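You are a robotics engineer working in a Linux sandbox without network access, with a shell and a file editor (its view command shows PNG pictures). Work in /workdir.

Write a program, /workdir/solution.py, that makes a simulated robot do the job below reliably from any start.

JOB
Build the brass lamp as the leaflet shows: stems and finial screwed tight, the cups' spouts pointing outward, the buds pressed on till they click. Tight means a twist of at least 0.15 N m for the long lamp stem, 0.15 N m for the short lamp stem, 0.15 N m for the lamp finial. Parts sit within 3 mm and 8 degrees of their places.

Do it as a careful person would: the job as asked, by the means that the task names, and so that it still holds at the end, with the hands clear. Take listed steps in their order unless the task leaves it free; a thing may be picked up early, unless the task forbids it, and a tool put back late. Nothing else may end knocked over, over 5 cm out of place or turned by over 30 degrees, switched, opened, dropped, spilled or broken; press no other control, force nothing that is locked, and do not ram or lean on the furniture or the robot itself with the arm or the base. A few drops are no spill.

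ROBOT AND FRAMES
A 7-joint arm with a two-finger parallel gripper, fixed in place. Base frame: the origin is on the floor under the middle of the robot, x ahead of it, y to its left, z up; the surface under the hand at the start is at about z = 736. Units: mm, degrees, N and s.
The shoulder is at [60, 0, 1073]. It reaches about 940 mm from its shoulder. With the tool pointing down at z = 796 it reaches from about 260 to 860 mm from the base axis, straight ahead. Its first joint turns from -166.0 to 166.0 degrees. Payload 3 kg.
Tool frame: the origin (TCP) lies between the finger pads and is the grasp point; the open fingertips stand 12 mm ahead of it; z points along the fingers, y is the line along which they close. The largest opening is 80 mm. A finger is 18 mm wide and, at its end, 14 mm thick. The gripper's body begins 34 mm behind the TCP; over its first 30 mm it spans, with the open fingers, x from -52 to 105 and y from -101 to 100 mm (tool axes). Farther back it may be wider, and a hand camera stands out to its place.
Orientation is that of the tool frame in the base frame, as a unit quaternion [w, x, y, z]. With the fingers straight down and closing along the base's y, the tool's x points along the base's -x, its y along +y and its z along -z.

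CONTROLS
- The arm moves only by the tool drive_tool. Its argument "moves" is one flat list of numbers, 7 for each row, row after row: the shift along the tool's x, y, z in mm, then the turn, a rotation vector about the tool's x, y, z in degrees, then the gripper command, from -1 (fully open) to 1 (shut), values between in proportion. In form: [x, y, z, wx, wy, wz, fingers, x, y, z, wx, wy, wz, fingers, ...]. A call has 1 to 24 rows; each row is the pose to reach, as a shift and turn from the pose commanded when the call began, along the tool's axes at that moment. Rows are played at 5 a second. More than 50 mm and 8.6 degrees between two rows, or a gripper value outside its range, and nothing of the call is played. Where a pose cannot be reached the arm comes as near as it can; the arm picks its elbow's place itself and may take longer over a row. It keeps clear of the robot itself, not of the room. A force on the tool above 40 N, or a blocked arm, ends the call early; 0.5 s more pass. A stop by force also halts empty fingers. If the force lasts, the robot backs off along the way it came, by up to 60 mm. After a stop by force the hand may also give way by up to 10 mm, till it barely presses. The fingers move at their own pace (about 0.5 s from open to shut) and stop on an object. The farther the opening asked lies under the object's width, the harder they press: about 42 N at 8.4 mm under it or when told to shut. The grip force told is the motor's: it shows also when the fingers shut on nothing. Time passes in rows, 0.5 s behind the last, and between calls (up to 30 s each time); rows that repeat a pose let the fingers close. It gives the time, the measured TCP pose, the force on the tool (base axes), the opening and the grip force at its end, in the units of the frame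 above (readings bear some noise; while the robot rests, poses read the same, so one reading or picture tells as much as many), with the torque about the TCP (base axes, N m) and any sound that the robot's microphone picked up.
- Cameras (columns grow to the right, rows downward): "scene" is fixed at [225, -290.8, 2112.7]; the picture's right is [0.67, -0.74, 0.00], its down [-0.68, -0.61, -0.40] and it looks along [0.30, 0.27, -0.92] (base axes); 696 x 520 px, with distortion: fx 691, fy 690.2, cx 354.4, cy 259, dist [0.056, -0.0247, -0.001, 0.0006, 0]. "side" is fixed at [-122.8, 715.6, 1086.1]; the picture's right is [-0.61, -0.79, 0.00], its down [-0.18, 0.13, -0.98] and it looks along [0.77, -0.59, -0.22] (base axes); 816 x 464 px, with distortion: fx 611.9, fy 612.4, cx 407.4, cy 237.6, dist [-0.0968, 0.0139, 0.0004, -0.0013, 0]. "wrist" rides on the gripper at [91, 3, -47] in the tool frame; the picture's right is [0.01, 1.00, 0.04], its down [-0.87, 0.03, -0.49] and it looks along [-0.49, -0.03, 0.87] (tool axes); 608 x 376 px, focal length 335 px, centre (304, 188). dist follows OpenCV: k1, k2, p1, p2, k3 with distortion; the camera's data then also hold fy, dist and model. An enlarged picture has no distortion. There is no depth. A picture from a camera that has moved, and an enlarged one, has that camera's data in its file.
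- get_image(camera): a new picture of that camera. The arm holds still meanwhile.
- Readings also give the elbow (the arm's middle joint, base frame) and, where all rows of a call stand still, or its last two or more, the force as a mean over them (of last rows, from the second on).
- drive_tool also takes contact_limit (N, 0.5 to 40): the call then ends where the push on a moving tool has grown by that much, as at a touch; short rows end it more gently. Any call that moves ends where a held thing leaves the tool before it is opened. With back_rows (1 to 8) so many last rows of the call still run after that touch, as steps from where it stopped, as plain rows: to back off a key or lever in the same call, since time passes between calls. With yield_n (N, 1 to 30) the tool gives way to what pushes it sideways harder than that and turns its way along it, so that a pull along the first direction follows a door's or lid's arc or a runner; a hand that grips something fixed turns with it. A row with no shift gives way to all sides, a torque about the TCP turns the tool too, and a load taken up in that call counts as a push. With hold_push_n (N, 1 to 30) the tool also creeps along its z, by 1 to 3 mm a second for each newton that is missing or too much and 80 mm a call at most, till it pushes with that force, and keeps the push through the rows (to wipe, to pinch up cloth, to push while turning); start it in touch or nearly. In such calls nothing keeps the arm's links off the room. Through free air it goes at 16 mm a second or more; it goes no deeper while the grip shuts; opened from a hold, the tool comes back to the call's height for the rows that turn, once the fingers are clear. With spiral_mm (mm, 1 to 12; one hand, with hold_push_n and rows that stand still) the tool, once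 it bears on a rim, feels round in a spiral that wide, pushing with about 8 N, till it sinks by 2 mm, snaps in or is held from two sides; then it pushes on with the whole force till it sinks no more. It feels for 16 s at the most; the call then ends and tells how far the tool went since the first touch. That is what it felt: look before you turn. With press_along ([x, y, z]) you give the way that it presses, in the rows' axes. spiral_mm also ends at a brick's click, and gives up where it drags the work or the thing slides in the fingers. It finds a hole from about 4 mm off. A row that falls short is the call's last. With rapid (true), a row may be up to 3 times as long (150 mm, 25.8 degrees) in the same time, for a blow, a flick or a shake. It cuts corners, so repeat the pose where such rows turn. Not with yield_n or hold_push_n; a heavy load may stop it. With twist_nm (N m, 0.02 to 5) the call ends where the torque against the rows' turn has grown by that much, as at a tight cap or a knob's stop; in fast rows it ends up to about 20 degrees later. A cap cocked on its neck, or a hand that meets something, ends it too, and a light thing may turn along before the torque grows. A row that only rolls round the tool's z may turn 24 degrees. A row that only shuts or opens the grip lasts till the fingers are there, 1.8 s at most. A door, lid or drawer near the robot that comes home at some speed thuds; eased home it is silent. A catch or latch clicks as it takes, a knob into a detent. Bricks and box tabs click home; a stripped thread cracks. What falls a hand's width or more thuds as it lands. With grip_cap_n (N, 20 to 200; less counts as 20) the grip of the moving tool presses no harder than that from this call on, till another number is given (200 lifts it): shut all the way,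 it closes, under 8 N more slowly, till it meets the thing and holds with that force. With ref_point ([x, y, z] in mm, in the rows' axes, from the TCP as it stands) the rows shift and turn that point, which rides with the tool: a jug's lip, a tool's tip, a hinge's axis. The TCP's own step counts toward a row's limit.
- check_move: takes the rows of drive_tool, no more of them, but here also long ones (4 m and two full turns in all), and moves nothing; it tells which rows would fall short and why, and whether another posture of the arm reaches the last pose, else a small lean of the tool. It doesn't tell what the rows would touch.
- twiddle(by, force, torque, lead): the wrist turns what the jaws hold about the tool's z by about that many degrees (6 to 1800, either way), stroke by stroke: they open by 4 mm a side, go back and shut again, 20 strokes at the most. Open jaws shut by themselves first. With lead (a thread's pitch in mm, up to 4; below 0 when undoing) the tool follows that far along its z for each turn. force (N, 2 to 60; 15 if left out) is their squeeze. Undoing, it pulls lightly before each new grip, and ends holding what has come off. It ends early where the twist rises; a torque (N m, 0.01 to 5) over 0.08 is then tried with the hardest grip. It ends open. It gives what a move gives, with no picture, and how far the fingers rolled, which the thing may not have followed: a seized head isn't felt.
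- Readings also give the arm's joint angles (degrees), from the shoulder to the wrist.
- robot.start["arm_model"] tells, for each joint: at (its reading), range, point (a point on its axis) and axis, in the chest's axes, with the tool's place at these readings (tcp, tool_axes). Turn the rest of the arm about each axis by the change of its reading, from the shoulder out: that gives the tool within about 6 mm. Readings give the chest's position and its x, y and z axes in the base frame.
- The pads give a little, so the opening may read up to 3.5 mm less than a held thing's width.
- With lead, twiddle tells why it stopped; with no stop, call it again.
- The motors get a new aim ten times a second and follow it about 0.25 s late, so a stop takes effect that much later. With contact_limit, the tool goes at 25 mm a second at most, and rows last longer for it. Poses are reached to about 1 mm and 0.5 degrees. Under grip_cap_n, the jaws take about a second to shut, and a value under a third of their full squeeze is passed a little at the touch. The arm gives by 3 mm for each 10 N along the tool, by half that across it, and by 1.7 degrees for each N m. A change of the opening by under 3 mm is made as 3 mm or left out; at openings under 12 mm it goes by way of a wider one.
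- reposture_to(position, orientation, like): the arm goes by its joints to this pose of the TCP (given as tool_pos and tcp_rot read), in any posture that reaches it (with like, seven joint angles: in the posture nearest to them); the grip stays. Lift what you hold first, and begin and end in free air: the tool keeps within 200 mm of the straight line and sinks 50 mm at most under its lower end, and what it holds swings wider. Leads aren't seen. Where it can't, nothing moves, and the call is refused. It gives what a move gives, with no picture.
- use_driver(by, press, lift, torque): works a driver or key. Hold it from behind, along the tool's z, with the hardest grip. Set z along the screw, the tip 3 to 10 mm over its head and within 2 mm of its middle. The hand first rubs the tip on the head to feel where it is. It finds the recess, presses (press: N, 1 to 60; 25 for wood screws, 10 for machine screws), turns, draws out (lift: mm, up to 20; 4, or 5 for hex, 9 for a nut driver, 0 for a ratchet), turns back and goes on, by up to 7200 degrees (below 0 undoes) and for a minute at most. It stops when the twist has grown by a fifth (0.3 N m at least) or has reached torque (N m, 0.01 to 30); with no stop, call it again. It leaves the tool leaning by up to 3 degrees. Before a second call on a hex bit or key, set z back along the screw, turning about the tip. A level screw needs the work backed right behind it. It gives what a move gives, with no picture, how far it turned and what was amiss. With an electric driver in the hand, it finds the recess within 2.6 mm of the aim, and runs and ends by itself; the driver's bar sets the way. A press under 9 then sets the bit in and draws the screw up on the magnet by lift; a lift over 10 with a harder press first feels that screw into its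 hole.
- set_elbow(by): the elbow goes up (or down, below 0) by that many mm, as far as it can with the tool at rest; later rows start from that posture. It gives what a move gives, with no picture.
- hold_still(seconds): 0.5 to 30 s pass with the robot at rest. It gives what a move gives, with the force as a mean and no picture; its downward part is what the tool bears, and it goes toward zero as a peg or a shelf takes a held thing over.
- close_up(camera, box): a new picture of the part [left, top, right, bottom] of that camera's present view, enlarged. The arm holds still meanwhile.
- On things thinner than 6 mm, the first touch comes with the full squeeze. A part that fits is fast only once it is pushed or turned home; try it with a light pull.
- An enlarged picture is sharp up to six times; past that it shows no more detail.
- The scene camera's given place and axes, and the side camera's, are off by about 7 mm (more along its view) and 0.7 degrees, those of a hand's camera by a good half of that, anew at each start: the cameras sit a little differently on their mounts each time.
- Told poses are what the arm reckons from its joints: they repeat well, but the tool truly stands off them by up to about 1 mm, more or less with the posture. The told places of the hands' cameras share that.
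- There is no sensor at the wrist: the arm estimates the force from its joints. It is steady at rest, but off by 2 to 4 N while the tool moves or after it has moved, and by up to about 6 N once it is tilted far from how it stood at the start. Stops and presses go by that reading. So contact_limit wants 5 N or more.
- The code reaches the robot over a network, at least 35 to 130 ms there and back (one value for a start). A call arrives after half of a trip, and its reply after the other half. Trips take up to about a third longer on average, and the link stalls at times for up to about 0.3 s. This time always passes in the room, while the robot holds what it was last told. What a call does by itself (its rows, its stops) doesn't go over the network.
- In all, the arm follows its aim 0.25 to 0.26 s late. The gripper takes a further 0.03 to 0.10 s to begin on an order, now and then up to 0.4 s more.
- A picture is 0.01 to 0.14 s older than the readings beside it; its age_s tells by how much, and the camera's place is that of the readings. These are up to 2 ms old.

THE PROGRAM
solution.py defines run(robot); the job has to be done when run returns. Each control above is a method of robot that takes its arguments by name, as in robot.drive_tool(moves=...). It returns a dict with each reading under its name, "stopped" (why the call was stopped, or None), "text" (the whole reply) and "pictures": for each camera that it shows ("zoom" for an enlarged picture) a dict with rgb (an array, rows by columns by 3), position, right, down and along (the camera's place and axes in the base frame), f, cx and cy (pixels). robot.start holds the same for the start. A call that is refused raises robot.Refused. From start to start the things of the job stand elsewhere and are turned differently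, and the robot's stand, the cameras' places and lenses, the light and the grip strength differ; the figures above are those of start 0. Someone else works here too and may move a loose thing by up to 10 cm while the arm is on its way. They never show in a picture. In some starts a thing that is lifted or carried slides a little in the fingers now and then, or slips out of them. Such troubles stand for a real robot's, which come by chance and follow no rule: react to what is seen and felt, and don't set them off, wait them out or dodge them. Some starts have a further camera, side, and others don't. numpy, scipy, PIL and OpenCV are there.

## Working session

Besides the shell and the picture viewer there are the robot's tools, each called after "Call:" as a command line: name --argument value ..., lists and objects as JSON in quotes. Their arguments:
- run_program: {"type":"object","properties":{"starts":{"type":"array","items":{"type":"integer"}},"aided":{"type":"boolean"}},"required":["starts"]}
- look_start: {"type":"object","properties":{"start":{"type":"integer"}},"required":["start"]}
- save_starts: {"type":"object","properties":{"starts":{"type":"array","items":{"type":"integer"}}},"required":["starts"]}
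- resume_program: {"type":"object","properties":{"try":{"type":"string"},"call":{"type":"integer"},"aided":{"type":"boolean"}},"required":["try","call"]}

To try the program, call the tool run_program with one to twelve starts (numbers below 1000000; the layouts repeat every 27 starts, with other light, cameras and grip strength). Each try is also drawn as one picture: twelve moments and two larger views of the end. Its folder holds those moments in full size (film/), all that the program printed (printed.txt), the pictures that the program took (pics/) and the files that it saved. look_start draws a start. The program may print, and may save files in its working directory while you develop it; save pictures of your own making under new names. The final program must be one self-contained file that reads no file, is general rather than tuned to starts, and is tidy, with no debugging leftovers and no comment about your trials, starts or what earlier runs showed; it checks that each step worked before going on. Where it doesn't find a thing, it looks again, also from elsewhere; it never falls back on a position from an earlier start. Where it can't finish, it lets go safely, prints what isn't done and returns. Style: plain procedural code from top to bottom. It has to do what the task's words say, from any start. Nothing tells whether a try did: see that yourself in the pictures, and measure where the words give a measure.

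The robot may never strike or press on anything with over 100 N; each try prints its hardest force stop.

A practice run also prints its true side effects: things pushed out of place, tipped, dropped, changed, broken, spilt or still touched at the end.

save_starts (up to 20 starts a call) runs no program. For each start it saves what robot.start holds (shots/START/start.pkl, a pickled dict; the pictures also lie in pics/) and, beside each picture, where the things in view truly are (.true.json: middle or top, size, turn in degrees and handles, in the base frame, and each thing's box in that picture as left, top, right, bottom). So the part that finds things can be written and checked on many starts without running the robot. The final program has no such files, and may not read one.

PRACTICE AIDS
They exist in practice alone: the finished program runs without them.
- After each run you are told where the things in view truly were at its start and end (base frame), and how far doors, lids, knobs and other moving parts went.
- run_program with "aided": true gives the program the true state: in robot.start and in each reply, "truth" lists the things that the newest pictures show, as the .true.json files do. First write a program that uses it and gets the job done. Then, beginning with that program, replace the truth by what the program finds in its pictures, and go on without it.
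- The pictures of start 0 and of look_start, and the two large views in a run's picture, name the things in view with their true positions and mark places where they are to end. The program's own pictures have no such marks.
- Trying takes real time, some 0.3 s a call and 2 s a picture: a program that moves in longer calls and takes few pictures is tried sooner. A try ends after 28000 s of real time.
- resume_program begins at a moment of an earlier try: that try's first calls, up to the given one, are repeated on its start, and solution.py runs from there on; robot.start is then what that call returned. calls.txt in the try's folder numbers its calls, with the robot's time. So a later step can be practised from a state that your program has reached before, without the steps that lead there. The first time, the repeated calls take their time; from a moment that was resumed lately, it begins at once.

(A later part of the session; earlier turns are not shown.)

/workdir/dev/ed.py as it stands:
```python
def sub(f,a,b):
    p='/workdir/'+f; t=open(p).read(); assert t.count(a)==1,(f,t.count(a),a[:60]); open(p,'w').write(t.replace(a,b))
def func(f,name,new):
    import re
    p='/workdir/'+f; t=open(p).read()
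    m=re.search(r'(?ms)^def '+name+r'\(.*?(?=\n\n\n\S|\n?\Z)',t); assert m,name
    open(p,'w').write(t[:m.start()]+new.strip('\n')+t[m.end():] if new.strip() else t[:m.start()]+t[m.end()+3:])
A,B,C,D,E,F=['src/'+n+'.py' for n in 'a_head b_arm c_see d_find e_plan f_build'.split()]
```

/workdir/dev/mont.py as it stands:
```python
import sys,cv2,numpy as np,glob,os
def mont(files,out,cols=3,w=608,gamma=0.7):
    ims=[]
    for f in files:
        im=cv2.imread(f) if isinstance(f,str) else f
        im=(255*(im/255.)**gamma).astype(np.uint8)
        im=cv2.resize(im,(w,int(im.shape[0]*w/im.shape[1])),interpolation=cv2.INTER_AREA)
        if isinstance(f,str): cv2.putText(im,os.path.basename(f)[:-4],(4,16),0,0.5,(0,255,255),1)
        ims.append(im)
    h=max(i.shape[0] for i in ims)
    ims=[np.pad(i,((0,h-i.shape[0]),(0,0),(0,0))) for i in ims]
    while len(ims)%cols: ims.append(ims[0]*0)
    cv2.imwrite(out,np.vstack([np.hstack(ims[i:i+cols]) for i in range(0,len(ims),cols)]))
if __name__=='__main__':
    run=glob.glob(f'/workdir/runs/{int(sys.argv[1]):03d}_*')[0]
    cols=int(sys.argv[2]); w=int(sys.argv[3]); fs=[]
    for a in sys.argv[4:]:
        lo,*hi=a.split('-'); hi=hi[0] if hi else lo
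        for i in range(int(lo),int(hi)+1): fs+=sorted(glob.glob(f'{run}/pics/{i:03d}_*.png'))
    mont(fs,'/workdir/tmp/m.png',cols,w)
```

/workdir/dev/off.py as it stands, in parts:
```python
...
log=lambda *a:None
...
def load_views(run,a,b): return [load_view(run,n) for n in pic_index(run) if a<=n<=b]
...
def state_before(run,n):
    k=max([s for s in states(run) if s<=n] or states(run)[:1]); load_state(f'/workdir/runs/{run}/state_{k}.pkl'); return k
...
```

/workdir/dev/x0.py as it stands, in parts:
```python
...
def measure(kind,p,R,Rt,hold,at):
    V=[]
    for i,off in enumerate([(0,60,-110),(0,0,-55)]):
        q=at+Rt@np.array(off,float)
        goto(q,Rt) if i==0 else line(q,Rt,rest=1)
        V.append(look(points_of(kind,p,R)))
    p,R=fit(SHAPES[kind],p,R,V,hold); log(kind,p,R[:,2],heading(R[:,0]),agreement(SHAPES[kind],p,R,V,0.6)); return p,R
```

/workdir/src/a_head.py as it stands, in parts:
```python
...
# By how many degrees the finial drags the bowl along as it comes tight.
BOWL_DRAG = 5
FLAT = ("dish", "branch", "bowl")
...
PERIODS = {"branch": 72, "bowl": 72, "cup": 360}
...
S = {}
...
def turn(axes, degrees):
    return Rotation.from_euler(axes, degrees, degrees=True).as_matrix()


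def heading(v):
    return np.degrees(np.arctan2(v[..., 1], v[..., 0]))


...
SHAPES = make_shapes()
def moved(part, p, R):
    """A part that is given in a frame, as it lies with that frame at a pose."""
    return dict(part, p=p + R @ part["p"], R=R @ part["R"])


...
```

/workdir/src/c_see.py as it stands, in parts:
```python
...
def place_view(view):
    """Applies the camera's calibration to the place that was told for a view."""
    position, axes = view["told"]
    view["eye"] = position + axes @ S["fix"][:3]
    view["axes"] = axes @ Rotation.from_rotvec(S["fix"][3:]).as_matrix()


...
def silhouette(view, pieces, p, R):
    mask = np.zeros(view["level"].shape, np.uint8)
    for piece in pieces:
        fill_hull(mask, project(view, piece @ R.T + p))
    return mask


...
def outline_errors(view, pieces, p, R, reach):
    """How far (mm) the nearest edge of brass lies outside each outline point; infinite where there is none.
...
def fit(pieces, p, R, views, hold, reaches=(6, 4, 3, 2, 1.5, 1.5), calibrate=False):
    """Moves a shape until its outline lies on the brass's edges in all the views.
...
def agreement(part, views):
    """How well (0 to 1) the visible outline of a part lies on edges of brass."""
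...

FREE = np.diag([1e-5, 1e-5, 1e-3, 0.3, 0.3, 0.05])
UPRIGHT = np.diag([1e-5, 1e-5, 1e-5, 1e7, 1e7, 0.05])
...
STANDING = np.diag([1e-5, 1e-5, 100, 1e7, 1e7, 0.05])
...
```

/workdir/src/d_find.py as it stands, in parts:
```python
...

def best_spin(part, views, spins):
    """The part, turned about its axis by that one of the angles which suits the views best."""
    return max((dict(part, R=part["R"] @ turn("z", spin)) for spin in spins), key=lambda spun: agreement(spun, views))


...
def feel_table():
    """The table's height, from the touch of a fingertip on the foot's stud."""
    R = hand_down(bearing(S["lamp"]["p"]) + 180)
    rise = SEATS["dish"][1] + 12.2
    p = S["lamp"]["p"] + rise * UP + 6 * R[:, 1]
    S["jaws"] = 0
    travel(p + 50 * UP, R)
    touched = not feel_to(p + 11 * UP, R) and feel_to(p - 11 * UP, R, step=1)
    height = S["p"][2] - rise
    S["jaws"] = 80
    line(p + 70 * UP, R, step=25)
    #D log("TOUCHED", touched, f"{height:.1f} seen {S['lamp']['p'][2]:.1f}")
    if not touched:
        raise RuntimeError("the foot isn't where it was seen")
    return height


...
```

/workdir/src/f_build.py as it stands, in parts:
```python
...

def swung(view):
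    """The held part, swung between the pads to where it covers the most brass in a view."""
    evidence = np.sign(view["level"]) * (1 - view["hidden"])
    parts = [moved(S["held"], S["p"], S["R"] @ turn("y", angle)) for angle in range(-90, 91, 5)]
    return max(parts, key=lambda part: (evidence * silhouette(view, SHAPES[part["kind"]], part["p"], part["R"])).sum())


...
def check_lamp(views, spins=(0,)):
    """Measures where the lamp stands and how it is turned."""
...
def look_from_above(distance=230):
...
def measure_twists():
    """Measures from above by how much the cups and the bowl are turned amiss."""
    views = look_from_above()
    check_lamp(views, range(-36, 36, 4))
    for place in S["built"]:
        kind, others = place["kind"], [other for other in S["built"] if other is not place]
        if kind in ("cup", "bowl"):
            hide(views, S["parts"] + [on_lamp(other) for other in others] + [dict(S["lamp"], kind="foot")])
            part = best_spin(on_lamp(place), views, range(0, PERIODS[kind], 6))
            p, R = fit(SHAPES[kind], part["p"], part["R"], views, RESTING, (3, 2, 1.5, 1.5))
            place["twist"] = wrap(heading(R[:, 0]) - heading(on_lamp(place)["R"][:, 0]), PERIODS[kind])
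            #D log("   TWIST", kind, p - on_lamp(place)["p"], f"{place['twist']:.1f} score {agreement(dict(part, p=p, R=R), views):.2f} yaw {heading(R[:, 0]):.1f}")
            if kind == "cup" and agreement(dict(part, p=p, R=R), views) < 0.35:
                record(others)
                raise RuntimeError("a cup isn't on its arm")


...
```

View /workdir/tmp/m.png

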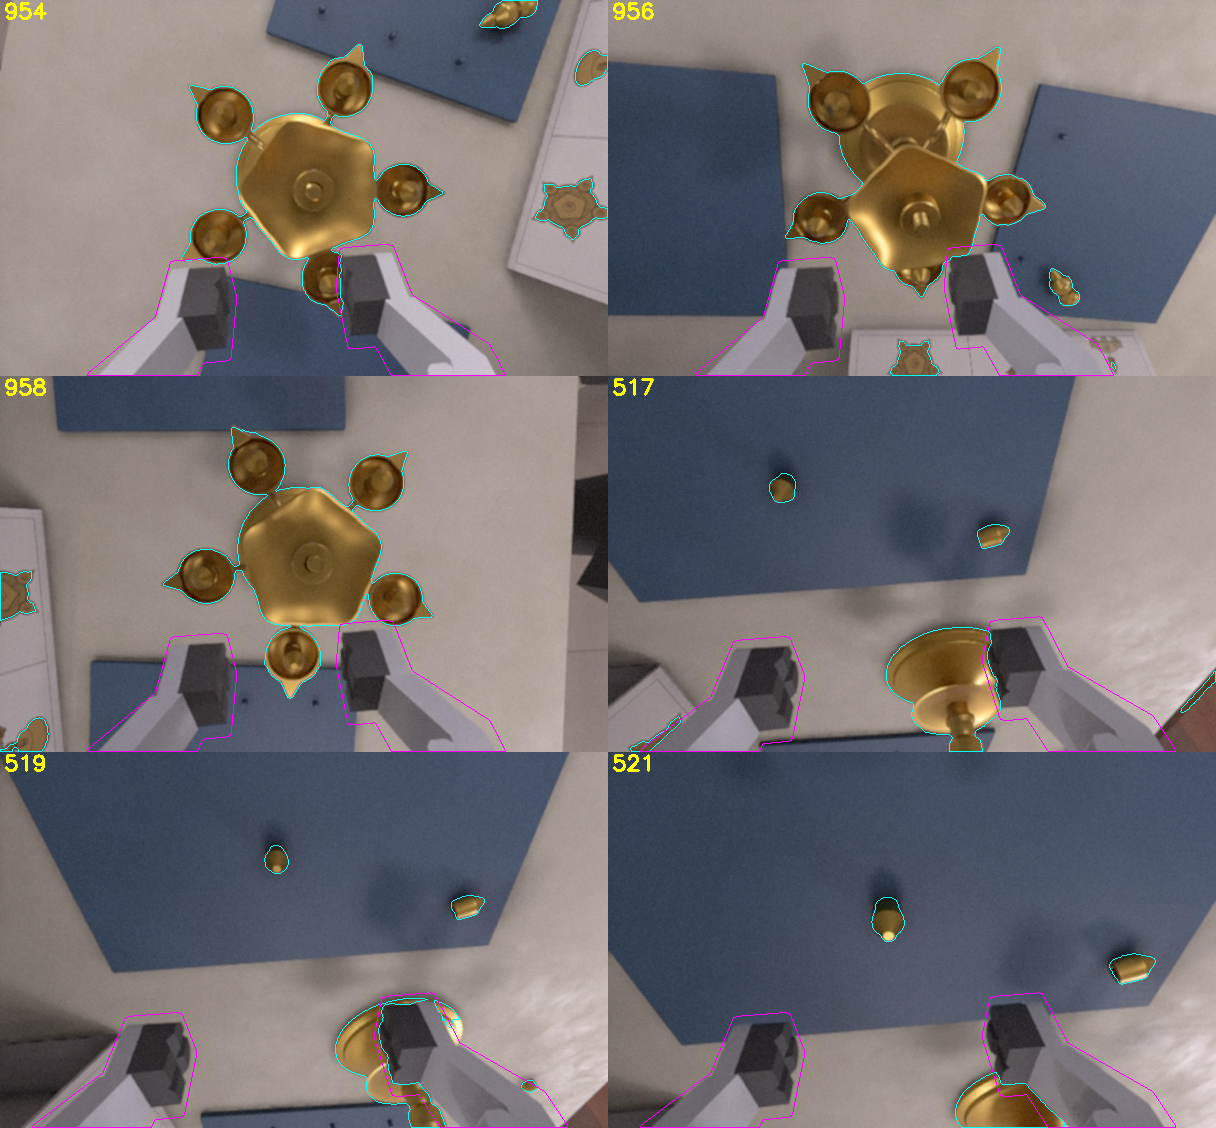

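```bash
cd /workdir/dev && cat > e11.py <<'E'
from ed import *
sub(A,'BOWL_DRAG = 5','BOWL_DRAG = 7')
sub(C,'''FREE = np.diag(''','''def coverage(part, views):
    """How many more pixels of a part's visible silhouette show brass than don't."""
    return sum(np.sign(view["level"][silhouette(view, SHAPES[part["kind"]], part["p"], part["R"]) > view["hidden"]]).sum()
               for view in views)


FREE = np.diag(''')
func(F,'swung','''def swung(view):
    """The held part, swung between the pads to where it covers the most brass in a view."""
    parts = [moved(S["held"], S["p"], S["R"] @ turn("y", angle)) for angle in range(-90, 91, 5)]
    return max(parts, key=lambda part: coverage(part, [view]))
''')
func(D,'best_spin','''def best_spin(part, views, spins, measure=agreement):
    """The part, turned about its axis by that one of the angles which suits the views best."""
    return max((dict(part, R=part["R"] @ turn("z", spin)) for spin in spins), key=lambda spun: measure(spun, views))
''')
sub(F,'''    views = look_from_above()
    check_lamp(views, range(-36''','''    S["jaws"] = 80
    views = look_from_above()
    check_lamp(views, range(-36''')
sub(F,'range(0, PERIODS[kind], 6))','range(0, PERIODS[kind], 6), coverage if kind == "cup" else agreement)')
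sub(F,'if kind == "cup" and agreement(dict(part, p=p, R=R), views) < 0.35:','if kind == "cup" and coverage(part, views) < 0:')
sub(F,'''views):.2f} yaw {heading(R[:, 0]):.1f}")''','''views):.2f} cover {coverage(part, views):.0f}")''')
E
python3 e11.py && cat > t20.py <<'E'
import off
from off import *
off.log=print
for run,n in (('026_start143',952),('026_start143',1035)):
    k=state_before(run,n); S['held']=None
    views=load_views(run,k+1,k+8)[:3]
    off.look_from_above=lambda: views
    t=time.time(); measure_twists(); print(time.time()-t)
E
python3 t20.py; cd ..; python3 - <<'E'
import glob,re,collections
for f in sorted(glob.glob('/workdir/runs/02[46]_*/log.txt')):
    v=[(float(l.split()[-1]),l.split()[0]) for l in open(f) if re.match(r'   [a-z ]+ \[.* r=\d+ tilt',l)]
    p=[(float(re.search(r'score ([\d.]+)',l)[1]),l.split()[1]) for l in open(f) if l.startswith('PICK')]
    m=[l.split(']')[0][6:] for l in open(f) if l.startswith('STOCK') and '[]' not in l]
    la=min(float(l.split()[-1]) for l in open(f) if l.startswith('LAMP'))
    print(f[14:26],min(v),min(p),la,m[:3])
E
```

```text
LAMP [537.5  361.64 747.71] [-0.03  0.01 -0.18] turn 0.0 score 0.80
   TWIST cup [ 0.35  0.11 -0.39] -0.3 score 0.83 cover 3621
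   TWIST cup [-0.04  0.68 -0.34] -0.4 score 0.75 cover 3247
   TWIST cup [-0.49  0.21 -0.22] 1.1 score 0.68 cover 2527
   TWIST cup [-1.31 -0.62 -0.45] -0.7 score 0.65 cover 1782
   TWIST cup [ 0.01  0.64 -0.14] 2.6 score 0.91 cover 3424
   TWIST bowl [ 0.25 -0.31 -0.96] 0.1 score 0.91 cover 10293
0.6776704788208008
LAMP [537.48 361.44 747.9 ] [ 0.2   0.36 -0.1 ] turn -0.1 score 0.73
   TWIST cup [ 1.42 -0.05 -0.24] -0.1 score 0.80 cover 1906
   TWIST cup [ 0.15  1.29 -0.16] 0.2 score 0.74 cover 1823
   TWIST cup [-1.15  0.75 -0.13] 0.9 score 0.69 cover 1611
   TWIST cup [-1.96 -1.81 -0.24] 0.3 score 0.72 cover 991
   TWIST cup [ 0.03  0.68 -0.29] 2.6 score 0.84 cover 2133
   TWIST bowl [ 0.16 -0.25 -1.21] -7.0 score 0.92 cover 4556
0.6771588325500488
024_start132 (0.84, 'bud') (0.78, 'bud') 0.85 []
024_start133 (0.67, 'bowl') (0.86, 'bud') 0.82 []
024_start134 (0.81, 'branch') (0.81, 'bud') 0.79 []
024_start135 (0.86, 'bud') (0.84, 'bud') 0.86 []
024_start136 (0.83, 'short') (0.64, 'finial') 0.84 []
024_start137 (0.63, 'bud') (0.87, 'cup') 0.89 []
024_start138 (0.89, 'bowl') (0.78, 'finial') 0.84 []
024_start139 (0.81, 'branch') (0.83, 'bud') 0.86 []
024_start140 (0.85, 'branch') (0.82, 'cup') 0.8 []
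024_start141 (0.82, 'bowl') (0.82, 'long') 0.79 []
024_start142 (0.86, 'bowl') (0.86, 'bud') 0.86 []
024_start143 (0.71, 'bud') (0.68, 'long') 0.63 []
026_start139 (0.82, 'branch') (0.84, 'bud') 0.83 []
026_start143 (0.78, 'branch') (0.71, 'long') 0.73 []
026_start144 (0.84, 'bowl') (0.86, 'bud') 0.87 []
026_start145 (0.79, 'bowl') (0.87, 'bud') 0.88 []
026_start146 (0.89, 'branch') (0.63, 'cup') 0.89 []
026_start147 (0.8, 'bud') (0.88, 'bud') 0.9 []
026_start148 (0.87, 'bowl') (0.86, 'bud') 0.86 []
026_start149 (0.84, 'bud') (0.67, 'finial') 0.82 []
026_start150 (0.8, 'bud') (0.77, 'bud') 0.83 []
026_start151 (0.88, 'bud') (0.8, 'short') 0.87 []
026_start152 (0.88, 'bowl') (0.87, 'bud') 0.82 []
026_start153 (0.8, 'long') (0.81, 'bud') 0.85 []
```

```bash
cd /workdir/dev && cat > t21.py <<'E'
from off import *
for run in sorted(glob.glob('/workdir/runs/026_*')):
    run=run.split('/')[-1]
    state_before(run,0); S['held']=None
    n=0; marks=[]
    for l in open(f'/workdir/runs/{run}/log.txt'):
        if l.startswith('  #'): n=int(l.split()[0][1:])
        if l.startswith('calibrated ['): last=n; cnt=len(l.split('[')[-1].split())
    views=load_views(run,last-25,last)[-cnt:]
    f0=[v['f'] for v in views]; out=[]; fix0=S['fix'].copy()
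    for s in (0.98,0.985,0.99,0.995,1,1.005,1.01,1.015,1.02):
        S['fix']=fix0.copy()
        for v,f in zip(views,f0): v['f']=f*s; place_view(v)
        p,R=fit(SHAPES['foot'],S['lamp']['p'],S['lamp']['R'],views,STANDING,(6,4,3,2,1.5,1.5),True)
        e=[outline_errors(v,SHAPES['foot'],p,R,2)[0] for v in views]
        out.append(np.mean([np.mean(np.minimum(x**2,1)) for x in e])**.5)
    print(run,np.array(out)*100,flush=True)
E
python3 t21.py
```

```text
026_start139 [38.44 33.81 30.4  28.16 27.47 28.75 31.15 34.27 37.72]
026_start143 [45.85 41.28 37.59 33.13 29.34 27.18 26.4  27.52 30.4 ]
026_start144 [41.94 37.49 33.03 29.61 26.76 24.72 24.53 25.21 27.4 ]
026_start145 [38.12 33.7  29.62 26.59 24.86 24.74 26.48 29.83 33.37]
026_start146 [46.85 39.8  33.3  28.65 26.27 27.2  31.26 35.41 39.91]
026_start147 [31.94 28.36 25.55 24.21 23.71 23.49 24.45 25.72 28.15]
026_start148 [38.62 34.63 30.95 28.   26.43 26.17 27.29 29.83 33.09]
026_start149 [43.01 37.49 32.17 27.7  24.4  23.05 24.4  27.36 31.54]
026_start150 [42.49 37.74 33.16 29.85 27.82 27.41 28.63 31.4  34.59]
026_start151 [37.06 31.62 26.82 23.36 21.43 21.43 23.84 27.63 31.47]
026_start152 [42.31 38.29 34.37 31.12 29.31 28.57 29.   30.59 33.42]
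026_start153 [42.79 39.94 35.56 32.23 29.65 28.57 28.88 30.55 33.7 ]
```

```bash
cd /workdir && wc -l src/*.py && cat src/a_head.py src/b_arm.py
```

```text
  181 src/a_head.py
  315 src/b_arm.py
  214 src/c_see.py
  440 src/d_find.py
  301 src/e_plan.py
  436 src/f_build.py
 1887 total
"""Builds the brass lamp of the leaflet with one arm and its hand camera.

Lengths are in mm. A pose is a position and a rotation matrix in the base frame.
A part's own frame has its origin in the middle of its underside and z along its axis.
"""
from contextlib import suppress
from functools import cache
from itertools import compress, product

import cv2
import numpy as np
from scipy.ndimage import distance_transform_edt
from scipy.sparse.csgraph import connected_components
from scipy.spatial.transform import Rotation

UP = np.array([0.0, 0.0, 1.0])
MAT_HEIGHT = 8
PIN_CIRCLE = 72.0

STEPS = ["dish", "long stem", "branch", "short stem"] + 5 * ["cup"] + 5 * ["bud"] + ["bowl", "finial"]
# How many turns each thread takes, and how far a turn draws a part down.
THREADS = {"long stem": 4, "short stem": 4, "finial": 6}
LEAD = 1.25
# By how many degrees the finial drags the bowl along as it comes tight.
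BOWL_DRAG = 7
FLAT = ("dish", "branch", "bowl")
# Heights over the table: of each part's seat, and of the tip of the stud or pin that it goes on.
SEATS = {"dish": (40, 66), "long stem": (55, 66), "branch": (115, 146), "short stem": (135, 146),
         "cup": (125.8, 145.3), "bud": (136.8, 145.3), "bowl": (180, 207), "finial": (196, 207)}
# The turn after which a part looks the same again; the others are round.
PERIODS = {"branch": 72, "bowl": 72, "cup": 360}
# The tilts at which a part may rest, beside standing upright.
LYING = {"long stem": (90,), "short stem": (90,), "finial": (90,), "bud": (90, 122), "cup": (90, 180)}
# How many attempts may pass without a part being mounted; a mishap counts as three.
PATIENCE = 36

# What is known of the robot and the table at present.
S = {}


# ---------------------------------------------------------------- geometry

def unit(v):
    return v / np.linalg.norm(v, axis=-1, keepdims=True)


def turn(axes, degrees):
    return Rotation.from_euler(axes, degrees, degrees=True).as_matrix()


def heading(v):
    return np.degrees(np.arctan2(v[..., 1], v[..., 0]))


def toward(degrees):
    return turn("z", degrees)[:, 0]


def wrap(degrees, period=360.0):
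    return (degrees + period / 2) % period - period / 2


def apart(a, b):
    """The distance between points, as seen from above."""
    return np.linalg.norm((a - b)[..., :2], axis=-1)


def thinned(points, spacing):
    """Those of the points that keep a distance from all that were kept before them."""
    kept = []
    for point in points:
        if not kept or apart(np.array(kept), point).min() > spacing:
            kept.append(point)
    return kept


def angle_between(A, B):
    return np.degrees(Rotation.from_matrix(np.swapaxes(A, -1, -2) @ B).magnitude())


def tilt_of(R):
    return np.degrees(np.arccos(np.clip(R[2, 2], -1, 1)))


def tipping(R, tilt):
    """The least turn that brings a frame's z to a tilt."""
    return Rotation.from_rotvec((tilt - tilt_of(R)) * toward(heading(R[:, 2]) + 90), degrees=True).as_matrix()


def hand_down(yaw, lean=0.0):
    """Fingers down and the camera side toward yaw; a positive lean raises the camera side."""
    return turn("ZXY", [yaw, 180, lean])


def between(start, end, share):
    spin = Rotation.from_matrix(start[1].T @ end[1]).as_rotvec()
    return start[0] + share * (end[0] - start[0]), start[1] @ Rotation.from_rotvec(share * spin).as_matrix()


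def placed(points, p, R):
    """Points of a frame as they lie with that frame at one pose, or at each of many."""
    return points @ np.swapaxes(R, -1, -2) + p[..., None, :]


def box(xs, ys, zs):
    return np.array([[x, y, z] for z in zs for y in ys for x in xs], float)


def disc(radius):
    return cv2.getStructuringElement(cv2.MORPH_ELLIPSE, (2 * radius + 1, 2 * radius + 1))


def ring(radius, z, count=40, x=0.0):
    a = np.arange(count) * 2 * np.pi / count
    return np.column_stack([x + radius * np.cos(a), radius * np.sin(a), np.full(count, float(z))])


def lathe(*runs, count=40, x=0.0):
    """Convex pieces of a turned shape, each from a run of (radius, height) pairs."""
    return [np.vstack([ring(r, z, count, x) for r, z in run]) for run in runs]


def five_fold(pieces):
    return [piece @ turn("z", 72 * k).T for k in range(5) for piece in pieces]


def make_shapes():
    """The outer shape of each kind of part, as convex pieces."""
    socket = lathe([(13.9, 0), (13.9, 2.8), (10.9, 6)], [(10.9, 6), (10.9, 14.2), (8, 16.7)])
    a = np.radians(np.arange(-36, 37, 4))
    r = 37.8 + 2.9 * np.cos(5 * a) + 0.9 * np.cos(10 * a) - 0.2 * np.cos(15 * a)
    lip = np.vstack([np.column_stack([r * np.cos(a), r * np.sin(a), np.full(len(a), 8.7)]), ring(11, 0, 10)])
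    spout = np.array([[x, side * y, z] for x, y in ((17, 8.1), (30.8, 1.1)) for side in (1, -1) for z in (11.2, 14)])
    arm = lathe([(6.6, 0), (6.6, 9.4)], [(11.4, 9.4), (11.4, 10.8)], [(2.9, 10.8), (2.9, 28.8), (1.6, 30.3)],
                count=24, x=PIN_CIRCLE)
    bends = [ring(2.9, x, 8)[:, ::-1] + z * UP for x, z in ((11, 3.6), (28.7, 3.6), (41.2, 9.8), (53, 3.6), (66, 3.6))]
    arm += [np.vstack(pair) for pair in zip(bends, bends[1:])]
    return {
        "foot": lathe([(66.8, 2.5), (67.4, 5.7), (61, 7)], [(61, 7), (59, 13.5), (48, 18.5), (23, 26)],
                      [(23, 26), (16, 33)], [(16, 33.5), (18.5, 36.5), (8, 40)], [(3.7, 40), (3.7, 65), (2.7, 66)],
                      count=72),
        "dish": lathe([(11, 0), (44.45, 6)], [(11, 0), (11, 15)], count=64),
        "long stem": socket + lathe([(8.5, 17), (14.8, 22.3), (14.8, 35.8), (8, 47)], [(8, 47), (8, 51)],
                                    [(8, 51), (12.85, 55), (12.85, 60.2)], [(3.75, 60), (3.75, 90.1), (2.75, 91.1)]),
        "branch": lathe([(12.1, 0.3), (12.1, 20)]) + five_fold(arm),
        "short stem": socket + lathe([(7.8, 16.8), (11.8, 22.3), (11.8, 32.2), (7.8, 36.8)],
                                     [(7.8, 36.8), (11.95, 41.7), (11.95, 45.2)], [(3.8, 45), (3.8, 71), (2.8, 72)]),
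        "cup": lathe([(12, 0), (19.93, 6.8), (19.93, 14.4)]) + [spout],
        "bud": lathe([(6.75, 0), (7.4, 12.8), (2, 21.1)]),
        "bowl": five_fold([lip]) + lathe([(11, 0), (11, 16)]),
        "finial": socket + lathe([(7.9, 16.1), (13.3, 22.1), (13.3, 30.7), (5, 39.2)],
                                 [(5, 39.2), (6.9, 43.1), (0.8, 55.4)]),
    }


SHAPES = make_shapes()


def moved(part, p, R):
    """A part that is given in a frame, as it lies with that frame at a pose."""
    return dict(part, p=p + R @ part["p"], R=R @ part["R"])


def on_lamp(place):
    return moved(place, S["lamp"]["p"], S["lamp"]["R"])


def in_hand():
    return moved(S["held"], S["p"], S["R"])


def pieces_of(part):
    return [placed(piece, part["p"], part["R"]) for piece in SHAPES[part["kind"]]]


def points_of(part):
    return np.vstack(pieces_of(part))


def middle_of(part):
    return part["p"] + part["R"][:, 2] * np.vstack(SHAPES[part["kind"]])[:, 2].max() / 2


# ---------------------------------------------------------------- the arm's model

def learn_arm(start):
    model = start["arm_model"]
    arm = {key: np.array(model[key], float) for key in ("at", "range", "point", "axis", "tcp")}
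    arm["axis"] = unit(arm["axis"])
    arm["tool"] = Rotation.from_matrix(np.array(model["tool_axes"]).T).as_matrix()
    arm["chest"] = np.array(start["chest position"], float)
    S["arm"] = arm
    S["shoulder"] = arm["chest"] + arm["point"][0]


def bearing(p):
    return heading(p[..., :2] - S["shoulder"][:2])


def reach_of(p):
    return apart(p, S["shoulder"])


def table_point(azimuth, reach):
    return np.append(S["shoulder"][:2], S["table"]) + reach * toward(azimuth)


def forward(q):
    """Tool poses, joint places and joint axes for rows of joint angles."""
    arm = S["arm"]
    R = np.tile(np.eye(3), (len(q), 1, 1))
    t = np.tile(arm["chest"], (len(q), 1))
    places, axes = [], []
    for j in range(7):
        places.append(R @ arm["point"][j] + t)
        axes.append(R @ arm["axis"][j])
        R = R @ Rotation.from_rotvec(np.outer(q[:, j] - arm["at"][j], arm["axis"][j]), degrees=True).as_matrix()
        t = places[-1] - R @ arm["point"][j]
    return R @ arm["tcp"] + t, R @ arm["tool"], np.stack(places, 1), np.stack(axes, 1)


def inverse(P, R, near=None):
    """Elbow-up joint angles for tool poses, and whether each is reached with the joints off their stops."""
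    P, R = np.reshape(P, (-1, 3)), np.reshape(R, (-1, 3, 3))
    low = np.maximum(S["arm"]["range"][:, 0] + [8, 8, 8, 27, 8, 8, 16], [-360, -360, -25, -360, -100, -360, -360])
    high = np.minimum(S["arm"]["range"][:, 1] - [8, 8, 8, 10, 8, 8, 16], [360, 360, 25, 360, 100, 360, 360])
    q = np.tile([0.0, 30, 0, 100, 0, 45, 0], (len(P), 1))
    q[:, 0] = heading(P - 207 * R[:, :, 2] - S["shoulder"])
    yaw = np.degrees(np.arctan2(R[:, 1, 0] + R[:, 0, 1], R[:, 0, 0] - R[:, 1, 1]))
    middle = (low[6] + high[6]) / 2
    q[:, 6] = middle + wrap(q[:, 0] - yaw + 180 - middle)
    if near is not None:
        q[:] = near
    for _ in range(40):
        q = np.clip(q, low, high)
        p, r, places, axes = forward(q)
        error = np.hstack([(P - p) / 300, Rotation.from_matrix(R @ r.transpose(0, 2, 1)).as_rotvec()])
        if np.abs(error).max() < 2e-4:
            break
        Jt = np.concatenate([np.cross(axes, p[:, None] - places) / 300, axes], 2)
        step = (Jt @ np.linalg.solve(Jt.transpose(0, 2, 1) @ Jt + 2e-3 * np.eye(6), error[..., None]))[..., 0]
        q = q + np.degrees(step) / np.maximum(1, np.abs(step).max(1, keepdims=True) / 0.3)
    return np.clip(q, low, high), np.linalg.norm(error, axis=1) < 2e-3


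def finger_blocks(opening, shut_to=None):
    """The fingers in the tool frame, with the room they sweep as they shut to a width."""
    h = opening / 2
    inner = h if shut_to is None else shut_to / 2
    one = [box((-9, 9), (inner, h + 14), (12, -7)),
           np.vstack([box((-9, 9), (inner + 7, h + 14), (-5,)), box((-11, 11), (inner + 12, h + 26), (-20,))]),
           box((-11, 11), (inner + 12, h + 26), (-20, -34))]
    return one + [block * [1, -1, 1] for block in one]


def skin(blocks, spacing):
    """Points all over the faces of some eight-cornered blocks."""
    points = []
    for block in blocks:
        corners = block.reshape(2, 2, 2, 3)
        shares = [np.linspace(0, 1, int(np.linalg.norm(np.diff(corners, axis=k), axis=-1).max() / spacing) + 2)
                  for k in range(3)]
        grid = np.einsum("ai,bj,ck,abcd->ijkd", *[np.array([1 - s, s]) for s in shares], corners)
        outside = np.ones(grid.shape[:3], bool)
        outside[1:-1, 1:-1, 1:-1] = False
        points.append(grid[outside])
    return np.vstack(points)


# The gripper's body, its plug, the camera and the camera's bracket, in the tool frame.
HAND = skin([np.vstack([box((-22, 22), (-102, 102), (-34,)), box((-32, 32), (-102, 102), (-98,))]),
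             box((-53, -29), (-22, 22), (-45, -81)),
             np.array([[x, y, z] for y in (-14, 17) for x, z in ((75, -64), (98, -47), (89, -82), (112, -67))], float),
             np.vstack([box((30,), (-10, 13), (-90, -105)), box((80,), (-10, 13), (-66, -80))])], 10)


def wrist_points(q):
    """Points on the underside of the wrist and the forearm, for rows of joint angles."""
    p, R, places, axes = forward(q)
    centres = [p - back * R[:, :, 2] for back in (145, 200, 245)]
    centres += [places[:, 5] - back * axes[:, 4] + aside * axes[:, 5]
                for back, aside in ((0, 0), (0, 80), (90, 20), (90, 70), (180, 0), (180, 45), (270, 0))]
    ball = np.vstack([ring(52, 0, 12), ring(44, -30, 12), ring(24, -52, 7), [[0, 0, -57]]])
    return (np.stack(centres, 1)[:, :, None] + ball).reshape(len(q), -1, 3)


# ---------------------------------------------------------------- the map of heights over the table

CELL = 1.5
GRID = 1400
WALL = 255
CROWN = 112
PEG_TOP = 19


def cells(points):
    return (points[..., :2] - S["shoulder"][:2]) / CELL + GRID / 2


def at_cells(grid, points):
    index = np.clip(cells(points) + 0.5, 0, GRID - 1).astype(np.int32)
    return grid[index[..., 1], index[..., 0]]


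def cell_places(mask):
    flat = (np.argwhere(mask)[:, ::-1] - GRID / 2) * CELL + S["shoulder"][:2]
    return np.column_stack([flat, np.full(len(flat), S["table"])])


def blank():
    return np.zeros((GRID, GRID), np.uint8)


def distance_to(mask):
    return CELL * cv2.distanceTransform((mask == 0).astype(np.uint8), cv2.DIST_L2, 5)


def stamped(pieces):
    """A map that holds, under each convex piece, the height of its top."""
    heights = blank()
    for piece in sorted(pieces, key=lambda piece: piece[:, 2].max()):
        top = int(np.clip(np.ceil(piece[:, 2].max() - S["table"]), 1, WALL))
        cv2.fillConvexPoly(heights, cv2.convexHull(np.round(cells(piece)).astype(np.int32)), top)
    return heights


def draw_map(without=None, finished=False):
    """Maps what the hand has to keep off. The lamp's crown has a layer of its own, as there is room beneath it."""
    pieces = [piece for part in S["parts"] if part is not without for piece in pieces_of(part)]
    crown = []
    if S["lamp"]:
        lamp = pieces_of(S["lamp"])
        if finished:
            lamp += [S["lamp"]["p"] + piece for piece in lathe([(45, 55)], [(15, 0), (15, 207)], [(104, 158)])]
        for piece in lamp:
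            (crown if piece[:, 2].min() > S["table"] + CROWN else pieces).append(piece)
    pegs = np.minimum(cv2.dilate(S["pegs"], disc(1)), S["floor"]) * PEG_TOP
    S["map"] = {0: (np.maximum.reduce([S["floor"], pegs, S["leaflets"], stamped(pieces)]), stamped(crown))}


def headroom(points, gap, beneath=False):
    """How far each set of points stays above everything that lies within `gap` beside them."""
    if gap not in S["map"]:
        S["map"][gap] = [cv2.dilate(layer, disc(round(gap / CELL))) for layer in S["map"][0]]
    low, crown = S["map"][gap]
    z = points[..., 2] - S["table"]
    top = np.maximum(at_cells(low, points), at_cells(crown, points) * ((z > CROWN - gap) | (not beneath)))
    return np.where(top == WALL, -1, z - top).min(-1)


def set_bounds(mats):
    """Maps how far each place lies beyond where hand and wrist may go. Walls may stand just past the mats and parts."""
    table = np.vstack([mats, S["shoulder"] + ring(150, 0)])
    things = np.vstack([table] + [part["p"] for part in S["parts"]])
    S["beyond"] = np.maximum(distance_to(stamped([things])) - 130, distance_to(stamped([table])) - S["leeway"])


def strays(points):
    return at_cells(S["beyond"], points).max(-1)


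def hand_fits(P, R, fingers, gap=1.5, beneath=False):
    """Whether fingers and hand have room at tool poses."""
    body = placed(HAND, P, R)
    return ((headroom(placed(fingers, P, R), gap, beneath) > 0.8) & (headroom(body, 2 * gap + 4.5, beneath) > 4.5)
            & (strays(body) < 0))


def arm_fits(P, R):
    """Joint angles for tool poses, and whether the arm gets there with its wrist clear."""
    q, reached = inverse(P, R)
    wrist = wrist_points(q)
    return q, reached & (headroom(wrist, 21) > 10) & (strays(wrist) < 0)


# ---------------------------------------------------------------- moving

def note(reply):
    """Keeps the readings of a reply."""
    w, x, y, z = reply["tcp_rot"]
    S["p"] = np.array(reply["tool_pos"], float)
    S["R"] = Rotation.from_quat([x, y, z, w]).as_matrix()
    S["aim"] = (S["p"], S["R"])
    S["q"] = np.array(reply["joint angles"], float)
    S["opening"] = reply["opening"]
    S["heard"] += str(reply.get("heard") or "")
    return reply


def play(poses, rest=0, **options):
    """Drives through the poses and stands still for `rest` more rows.

    Rows count from the commanded pose, which isn't told: S["aim"] follows it, corrected by the readings.
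    """
    poses = list(poses) + [poses[-1]] * rest
    fingers = np.clip(1 - S["jaws"] / 40, -1, 1)
    for first in range(0, len(poses), 24):
        p0, R0 = S["aim"]
        rows = []
        for p, R in poses[first:first + 24]:
            rows += [*(R0.T @ (p - p0)), *Rotation.from_matrix(R0.T @ R).as_rotvec(degrees=True), fingers]
        reply = note(S["robot"].drive_tool(moves=[float(v) for v in rows], **options))
        if S["held"] and S["opening"] < 8:
            raise RuntimeError(f"the {S['held']['kind']} left the fingers")
        if reply["stopped"] and not options:
            raise RuntimeError(f"a move was cut short: {reply['stopped']}")
        if reply["stopped"] or "hold_push_n" in options:
            break
        miss = max(np.linalg.norm(S["p"] - p), 2 * angle_between(S["R"], R))
        if miss > 14:
            raise RuntimeError("the arm fell short of a pose")
        if miss < 4:
            S["aim"] = between((p, R), (S["p"], S["R"]), 0.35 if np.linalg.norm(p - p0) > 2 else 0)
    return reply


def rows_between(start, end, step=40.0):
    count = int(max(np.linalg.norm(end[0] - start[0]) / step, angle_between(start[1], end[1]) / 7.5)) + 1
    return [between(start, end, (k + 1) / count) for k in range(count)]


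def line(p, R=None, step=40.0, rest=0, **options):
    """Moves the tool straight to a pose, by at most `step` a row."""
    return play(rows_between(S["aim"], (p, S["aim"][1] if R is None else R), step), rest, **options)


def feel_to(p, R=None, step=5.0):
    """Moves straight and slowly, and tells whether a touch ended the move."""
    return bool(line(p, R, step, contact_limit=7)["stopped"])


def set_jaws(opening):
    S["jaws"] = opening
    play([S["aim"]], rest=1)


def route(p, R, z, straight):
    """Rows that go up to a height, across and down to a pose; None if that way isn't free.

    The hand turns as the joints would turn it, and goes across on their arc or else straight.
    """
    p0, R0 = S["aim"]
    first = inverse(np.append(p0[:2], max(p0[2], z)), R0, S["q"])[0]
    last = inverse(np.append(p[:2], max(p[2], z)), R)[0]
    q = np.linspace(first[0], last[0], 800)
    P, Q, places = forward(q)[:3]
    shortcut = straight * (np.linspace(places[0, 5], places[-1, 5], len(q)) - places[:, 5])
    P += shortcut
    steps = np.maximum(np.linalg.norm(np.diff(P, axis=0), axis=1) / 45, angle_between(Q[:-1], Q[1:]) / 7.5)
    rows = np.append(0, np.cumsum(steps))
    stops = np.searchsorted(rows, np.linspace(0, rows[-1], 2 * int(rows[-1]) + 3))
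    body = [HAND, skin(finger_blocks(max(S["jaws"], S["opening"])), 10)]
    if S["held"]:
        body.append(points_of(S["held"])[::3])
    body, wrist = placed(np.vstack(body), P[stops], Q[stops]), wrist_points(q[stops]) + shortcut[stops, None]
    astray = np.maximum(strays(body), strays(wrist))
    if headroom(body, 21).min() < 18 or headroom(wrist, 21).min() < 20 or astray.max() > max(astray[0], 0) + 12:
        return None
    across = [(P[i], Q[i]) for i in stops[::2]]
    return rows_between((p0, R0), across[0]) + across + across[-1:] + rows_between(across[-1], (p, R))


def rest_pose():
    """A pose high over the table's front, clear of everything."""
    middle = S["bearings"].mean()
    return table_point(middle, 350) + 340 * UP, hand_down(middle + 180)


def unwind():
    """Brings the arm back into its usual posture if it has swung over or run onto a joint's stop."""
    if abs(S["q"][2]) > 70 or abs(S["q"][4]) > 140 or np.abs(S["arm"]["range"].T - S["q"]).min() < 1.5:
        #D log("NOTE unwind", S["q"].round())
        with suppress(RuntimeError):
            line(np.append(S["p"][:2], S["table"] + 340))
        p, R = rest_pose()
        note(S["robot"].reposture_to(position=p.tolist(), orientation=np.roll(Rotation.from_matrix(R).as_quat(), 1).tolist(),
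                                     like=inverse(p, R)[0][0].tolist()))


def way_to(p, R):
    """The rows of the lowest free way to a pose, or None."""
    unwind()
    ways = (route(p, R, S["table"] + height, straight)
            for straight, height in product((False, True), (0, 80, 130, 190, 250, 300, 340)))
    return next(filter(None, ways), None)


def travel(p, R):
    """Goes to a pose, and keeps the elbow up."""
    poses = way_to(p, R)
    if not poses:
        raise RuntimeError("the hand finds no free way")
    play(poses)
    if abs(np.prod(np.sin(np.radians(S["q"][1:3])))) > 0.14:
        note(S["robot"].set_elbow(by=300))
        line(p, R)
```

```bash
cd /workdir && cat src/c_see.py
```

```text
# ---------------------------------------------------------------- seeing

def yellowness(rgb):
    """High on brass, about zero on the table and negative on the mats, in light and shade alike."""
    soft = cv2.GaussianBlur(np.asarray(rgb, np.float32), (0, 0), 0.7)
    return np.log((soft[..., 1] + 4) / (soft[..., 2] + 4))


def make_view(picture):
    """A picture of the hand camera with its place and a `level` that is positive on brass."""
    tone = yellowness(picture["rgb"])
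    near = cv2.dilate((tone > 0.42).astype(np.uint8), disc(7))
    far = (1 - near).astype(np.float32)
    ground = cv2.blur(tone * far, (5, 5)) / np.maximum(cv2.blur(far, (5, 5)), 1e-3)
    ground = cv2.dilate(ground[tuple(distance_transform_edt(near, return_distances=False, return_indices=True))], disc(7))
    axes = np.column_stack([picture["right"], picture["down"], picture["along"]])
    view = {"rgb": np.asarray(picture["rgb"], np.uint8),
            "level": tone - np.where(near, ground + 0.25 * (0.85 - ground), 0.42).astype(np.float32),
            "told": (np.array(picture["position"], float), Rotation.from_matrix(axes).as_matrix()),
            "f": picture["f"], "centre": np.array([picture["cx"], picture["cy"]]) - 0.5,
            "held": [in_hand()] if S["held"] else []}
    #D view["tool"] = (S["p"], S["R"])
    place_view(view)
    fingers = silhouette(view, finger_blocks(S["opening"]), S["p"], S["R"])
    view["hidden"] = view["fingers"] = cv2.dilate(fingers, disc(int(view["f"] / 70)))
    return view


def hide(views, parts):
    """Marks what these parts, the fingers and what they hold cover in the views."""
    for view in views:
        mask = np.zeros_like(view["fingers"])
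        for part in parts + view["held"]:
            if shows(view, middle_of(part), -130):
                mask |= silhouette(view, SHAPES[part["kind"]], part["p"], part["R"])
        view["hidden"] = view["fingers"] | cv2.dilate(mask, disc(int(view["f"] / 140) + 1))


def shows(view, point, margin=0.0):
    """Whether a point lies inside a view by a margin in mm."""
    depth = (point - view["eye"]) @ view["axes"][:, 2]
    pixel = project(view, point)
    return depth > 20 and min(*pixel, *(view["level"].shape[::-1] - pixel)) * depth / view["f"] > margin


def place_view(view):
    """Applies the camera's calibration to the place that was told for a view."""
    position, axes = view["told"]
    view["eye"] = position + axes @ S["fix"][:3]
    view["axes"] = axes @ Rotation.from_rotvec(S["fix"][3:]).as_matrix()


def project(view, points):
    d = (points - view["eye"]) @ view["axes"]
    return d[..., :2] / np.maximum(d[..., 2:], 1.0) * view["f"] + view["centre"]


def rays_of(view, pixels):
    flat = (np.asarray(pixels, float) - view["centre"]) / view["f"]
    return np.concatenate([flat, np.ones_like(flat[..., :1])], -1) @ view["axes"].T


def onto_plane(view, pixels, z):
    """Where the rays through some pixels meet the level plane at height z."""
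    rays = rays_of(view, pixels)
    return view["eye"] + rays * (z - view["eye"][2]) / np.minimum(rays[..., 2:], -0.05)


def fill_hull(mask, pixels):
    order = cv2.convexHull(pixels.astype(np.float32), returnPoints=False)[:, 0]
    cv2.fillConvexPoly(mask, np.round(np.clip(pixels[order], -3e4, 3e4) * 16).astype(np.int32), 1, shift=4)
    return order


def silhouette(view, pieces, p, R):
    mask = np.zeros(view["level"].shape, np.uint8)
    for piece in pieces:
        fill_hull(mask, project(view, piece @ R.T + p))
    return mask


def outline(view, pieces, p, R):
    """Points of a shape that lie on its visible outline, their pixels and their outward normals."""
    mask = np.zeros(view["level"].shape, np.uint8)
    spacing = np.clip(1.2 * view["f"] / np.linalg.norm(p - view["eye"]), 1.5, 5)
    points, normals = [], []
    for piece in pieces:
        world = piece @ R.T + p
        pixels = project(view, world)
        order = fill_hull(mask, pixels)
        order = np.append(order, order[0])
        sides = np.diff(pixels[order], axis=0)
        lengths = np.linalg.norm(sides, axis=1) + 1e-9
        ends = np.cumsum(lengths)
        along = np.arange(spacing / 2, min(ends[-1], 8000), spacing)
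        k = np.searchsorted(ends, along)
        back = ((ends[k] - along) / lengths[k])[:, None]
        points.append(world[order[k]] * back + world[order[k + 1]] * (1 - back))
        normals.append(sides[k, ::-1] * [1, -1] / lengths[k, None])
    points, normals = np.vstack(points), np.vstack(normals)
    pixels = project(view, points)
    u, v = np.round(pixels + 2 * normals).astype(int).T
    keep = (u > 3) & (u < mask.shape[1] - 4) & (v > 3) & (v < mask.shape[0] - 4)
    keep[keep] = (mask | view["hidden"])[v[keep], u[keep]] == 0
    return points[keep], pixels[keep], normals[keep]


def outline_errors(view, pieces, p, R, reach):
    """How far (mm) the nearest edge of brass lies outside each outline point; infinite where there is none.

    Also gives how each outline point moves with the shape's pose and with the camera's calibration.
    """
    points, pixels, normals = outline(view, pieces, p, R)
    if not len(points):
        return np.zeros(0), np.zeros((0, 12))
    d = (points - view["eye"]) @ view["axes"]
    scale = np.maximum(d[:, 2], 20) / view["f"]
    span = np.ceil(reach / scale.mean()) + 1
    steps = np.arange(-span, span + 1)
    probes = (pixels[:, None] + steps[:, None] * normals[:, None]).astype(np.float32)
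    level = cv2.remap(view["level"], probes[..., 0], probes[..., 1], cv2.INTER_LINEAR, borderMode=cv2.BORDER_REPLICATE)
    edge = (level[:, :-1] > 0) & (level[:, 1:] <= 0)
    at = np.where(edge, steps[:-1] - 0.5 + level[:, :-1] / np.where(edge, level[:, :-1] - level[:, 1:], 1), np.inf)
    errors = at[np.arange(len(at)), np.abs(at).argmin(1)] * scale
    in_camera = np.column_stack([normals, -(normals * d[:, :2]).sum(1) / np.maximum(d[:, 2], 20)])
    in_base = in_camera @ view["axes"].T
    return errors, np.hstack([in_base, np.cross(points - p, in_base), -in_camera, -np.cross(d, in_camera)])


def fit(pieces, p, R, views, hold, reaches=(6, 4, 3, 2, 1.5, 1.5), calibrate=False):
    """Moves a shape until its outline lies on the brass's edges in all the views.

    `hold` is a 6 x 6 stiffness that ties the shift and the turn to the pose given.
    With `calibrate` the camera's place on the hand is fitted as well.
    """
    p0, R0 = p, R
    size = 12 if calibrate else 6
    stiffness = np.diag([0] * 6 + [1e-3] * 3 + [100.0] * 3)[:size, :size]
    stiffness[:6, :6] = hold
    for reach in reaches:
        errors, slopes = map(np.concatenate, zip(*[outline_errors(v, pieces, p, R, reach) for v in views]))
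        found = np.isfinite(errors)
        if found.sum() < 12:
            break
        errors, slopes = errors[found], slopes[found, :size]
        weighted = slopes.T / (1 + (4 * errors / reach) ** 2) * len(views) / len(errors)
        pull = np.concatenate([p0 - p, Rotation.from_matrix(R0 @ R.T).as_rotvec(), -S["fix"]])[:size]
        change = np.linalg.solve(weighted @ slopes + stiffness, weighted @ errors + stiffness @ pull)
        p, R = p + change[:3], Rotation.from_rotvec(change[3:6]).as_matrix() @ R
        if calibrate:
            S["fix"] = S["fix"] + change[6:]
            for view in views:
                place_view(view)
    return p, R


def agreement(part, views):
    """How well (0 to 1) the visible outline of a part lies on edges of brass."""
    marks = []
    for view in views:
        blur = 0.6 + 0.7 * np.linalg.norm(part["p"] - view["eye"]) / view["f"]
        errors = outline_errors(view, SHAPES[part["kind"]], part["p"], part["R"], 3 * blur)[0]
        marks += list(np.exp(-0.5 * (errors / blur) ** 2))
    return sum(marks) / max(len(marks), 30)


def coverage(part, views):
    """How many more pixels of a part's visible silhouette show brass than don't."""
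    return sum(np.sign(view["level"][silhouette(view, SHAPES[part["kind"]], part["p"], part["R"]) > view["hidden"]]).sum()
               for view in views)


FREE = np.diag([1e-5, 1e-5, 1e-3, 0.3, 0.3, 0.05])
UPRIGHT = np.diag([1e-5, 1e-5, 1e-5, 1e7, 1e7, 0.05])
RESTING = np.diag([1e-5, 1e-5, 0.05, 1e7, 1e7, 0.05])
STANDING = np.diag([1e-5, 1e-5, 100, 1e7, 1e7, 0.05])


def camera_at(p, R):
    """A view without a picture: what the hand camera would take in with the tool at this pose."""
    position, axes = S["mount"]
    view = {"told": (p + R @ position, R @ axes), "f": S["lens"][0], "centre": S["lens"][1]}
    place_view(view)
    return view


def learn_camera(picture):
    axes = np.column_stack([picture["right"], picture["down"], picture["along"]])
    S["mount"] = (S["R"].T @ (picture["position"] - S["p"]), S["R"].T @ Rotation.from_matrix(axes).as_matrix())
    S["lens"] = (picture["f"], np.array([picture["cx"], picture["cy"]]))
    S["frame"] = np.array(np.shape(picture["rgb"])[1::-1], float)


def look(points=None, margin=8.0):
    """Takes a picture with the hand camera, enlarged round the given points."""
    if points is not None:
        camera = camera_at(S["p"], S["R"])
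        pixels = project(camera, points)
        pad = margin * camera["f"] / np.linalg.norm(points.mean(0) - camera["eye"])
        low, high = np.clip([pixels.min(0) - pad, pixels.max(0) + pad], 0, S["frame"])
        half = S["frame"] / 2 * max(((high - low) / S["frame"]).max(), 0.2)
        if half[0] < 0.48 * S["frame"][0]:
            middle = np.clip((low + high) / 2, half, S["frame"] - half)
            corners = [int(round(v)) for v in (*(middle - half), *(middle + half))]
            return make_view(S["robot"].close_up(camera="wrist", box=corners)["pictures"]["zoom"])
    return make_view(S["robot"].get_image(camera="wrist")["pictures"]["wrist"])


def aim(target, R, distance):
    """The tool position from which the camera, turned so, looks straight at a point."""
    position, axes = S["mount"]
    return target - R @ (position + distance * axes[:, 2])
```

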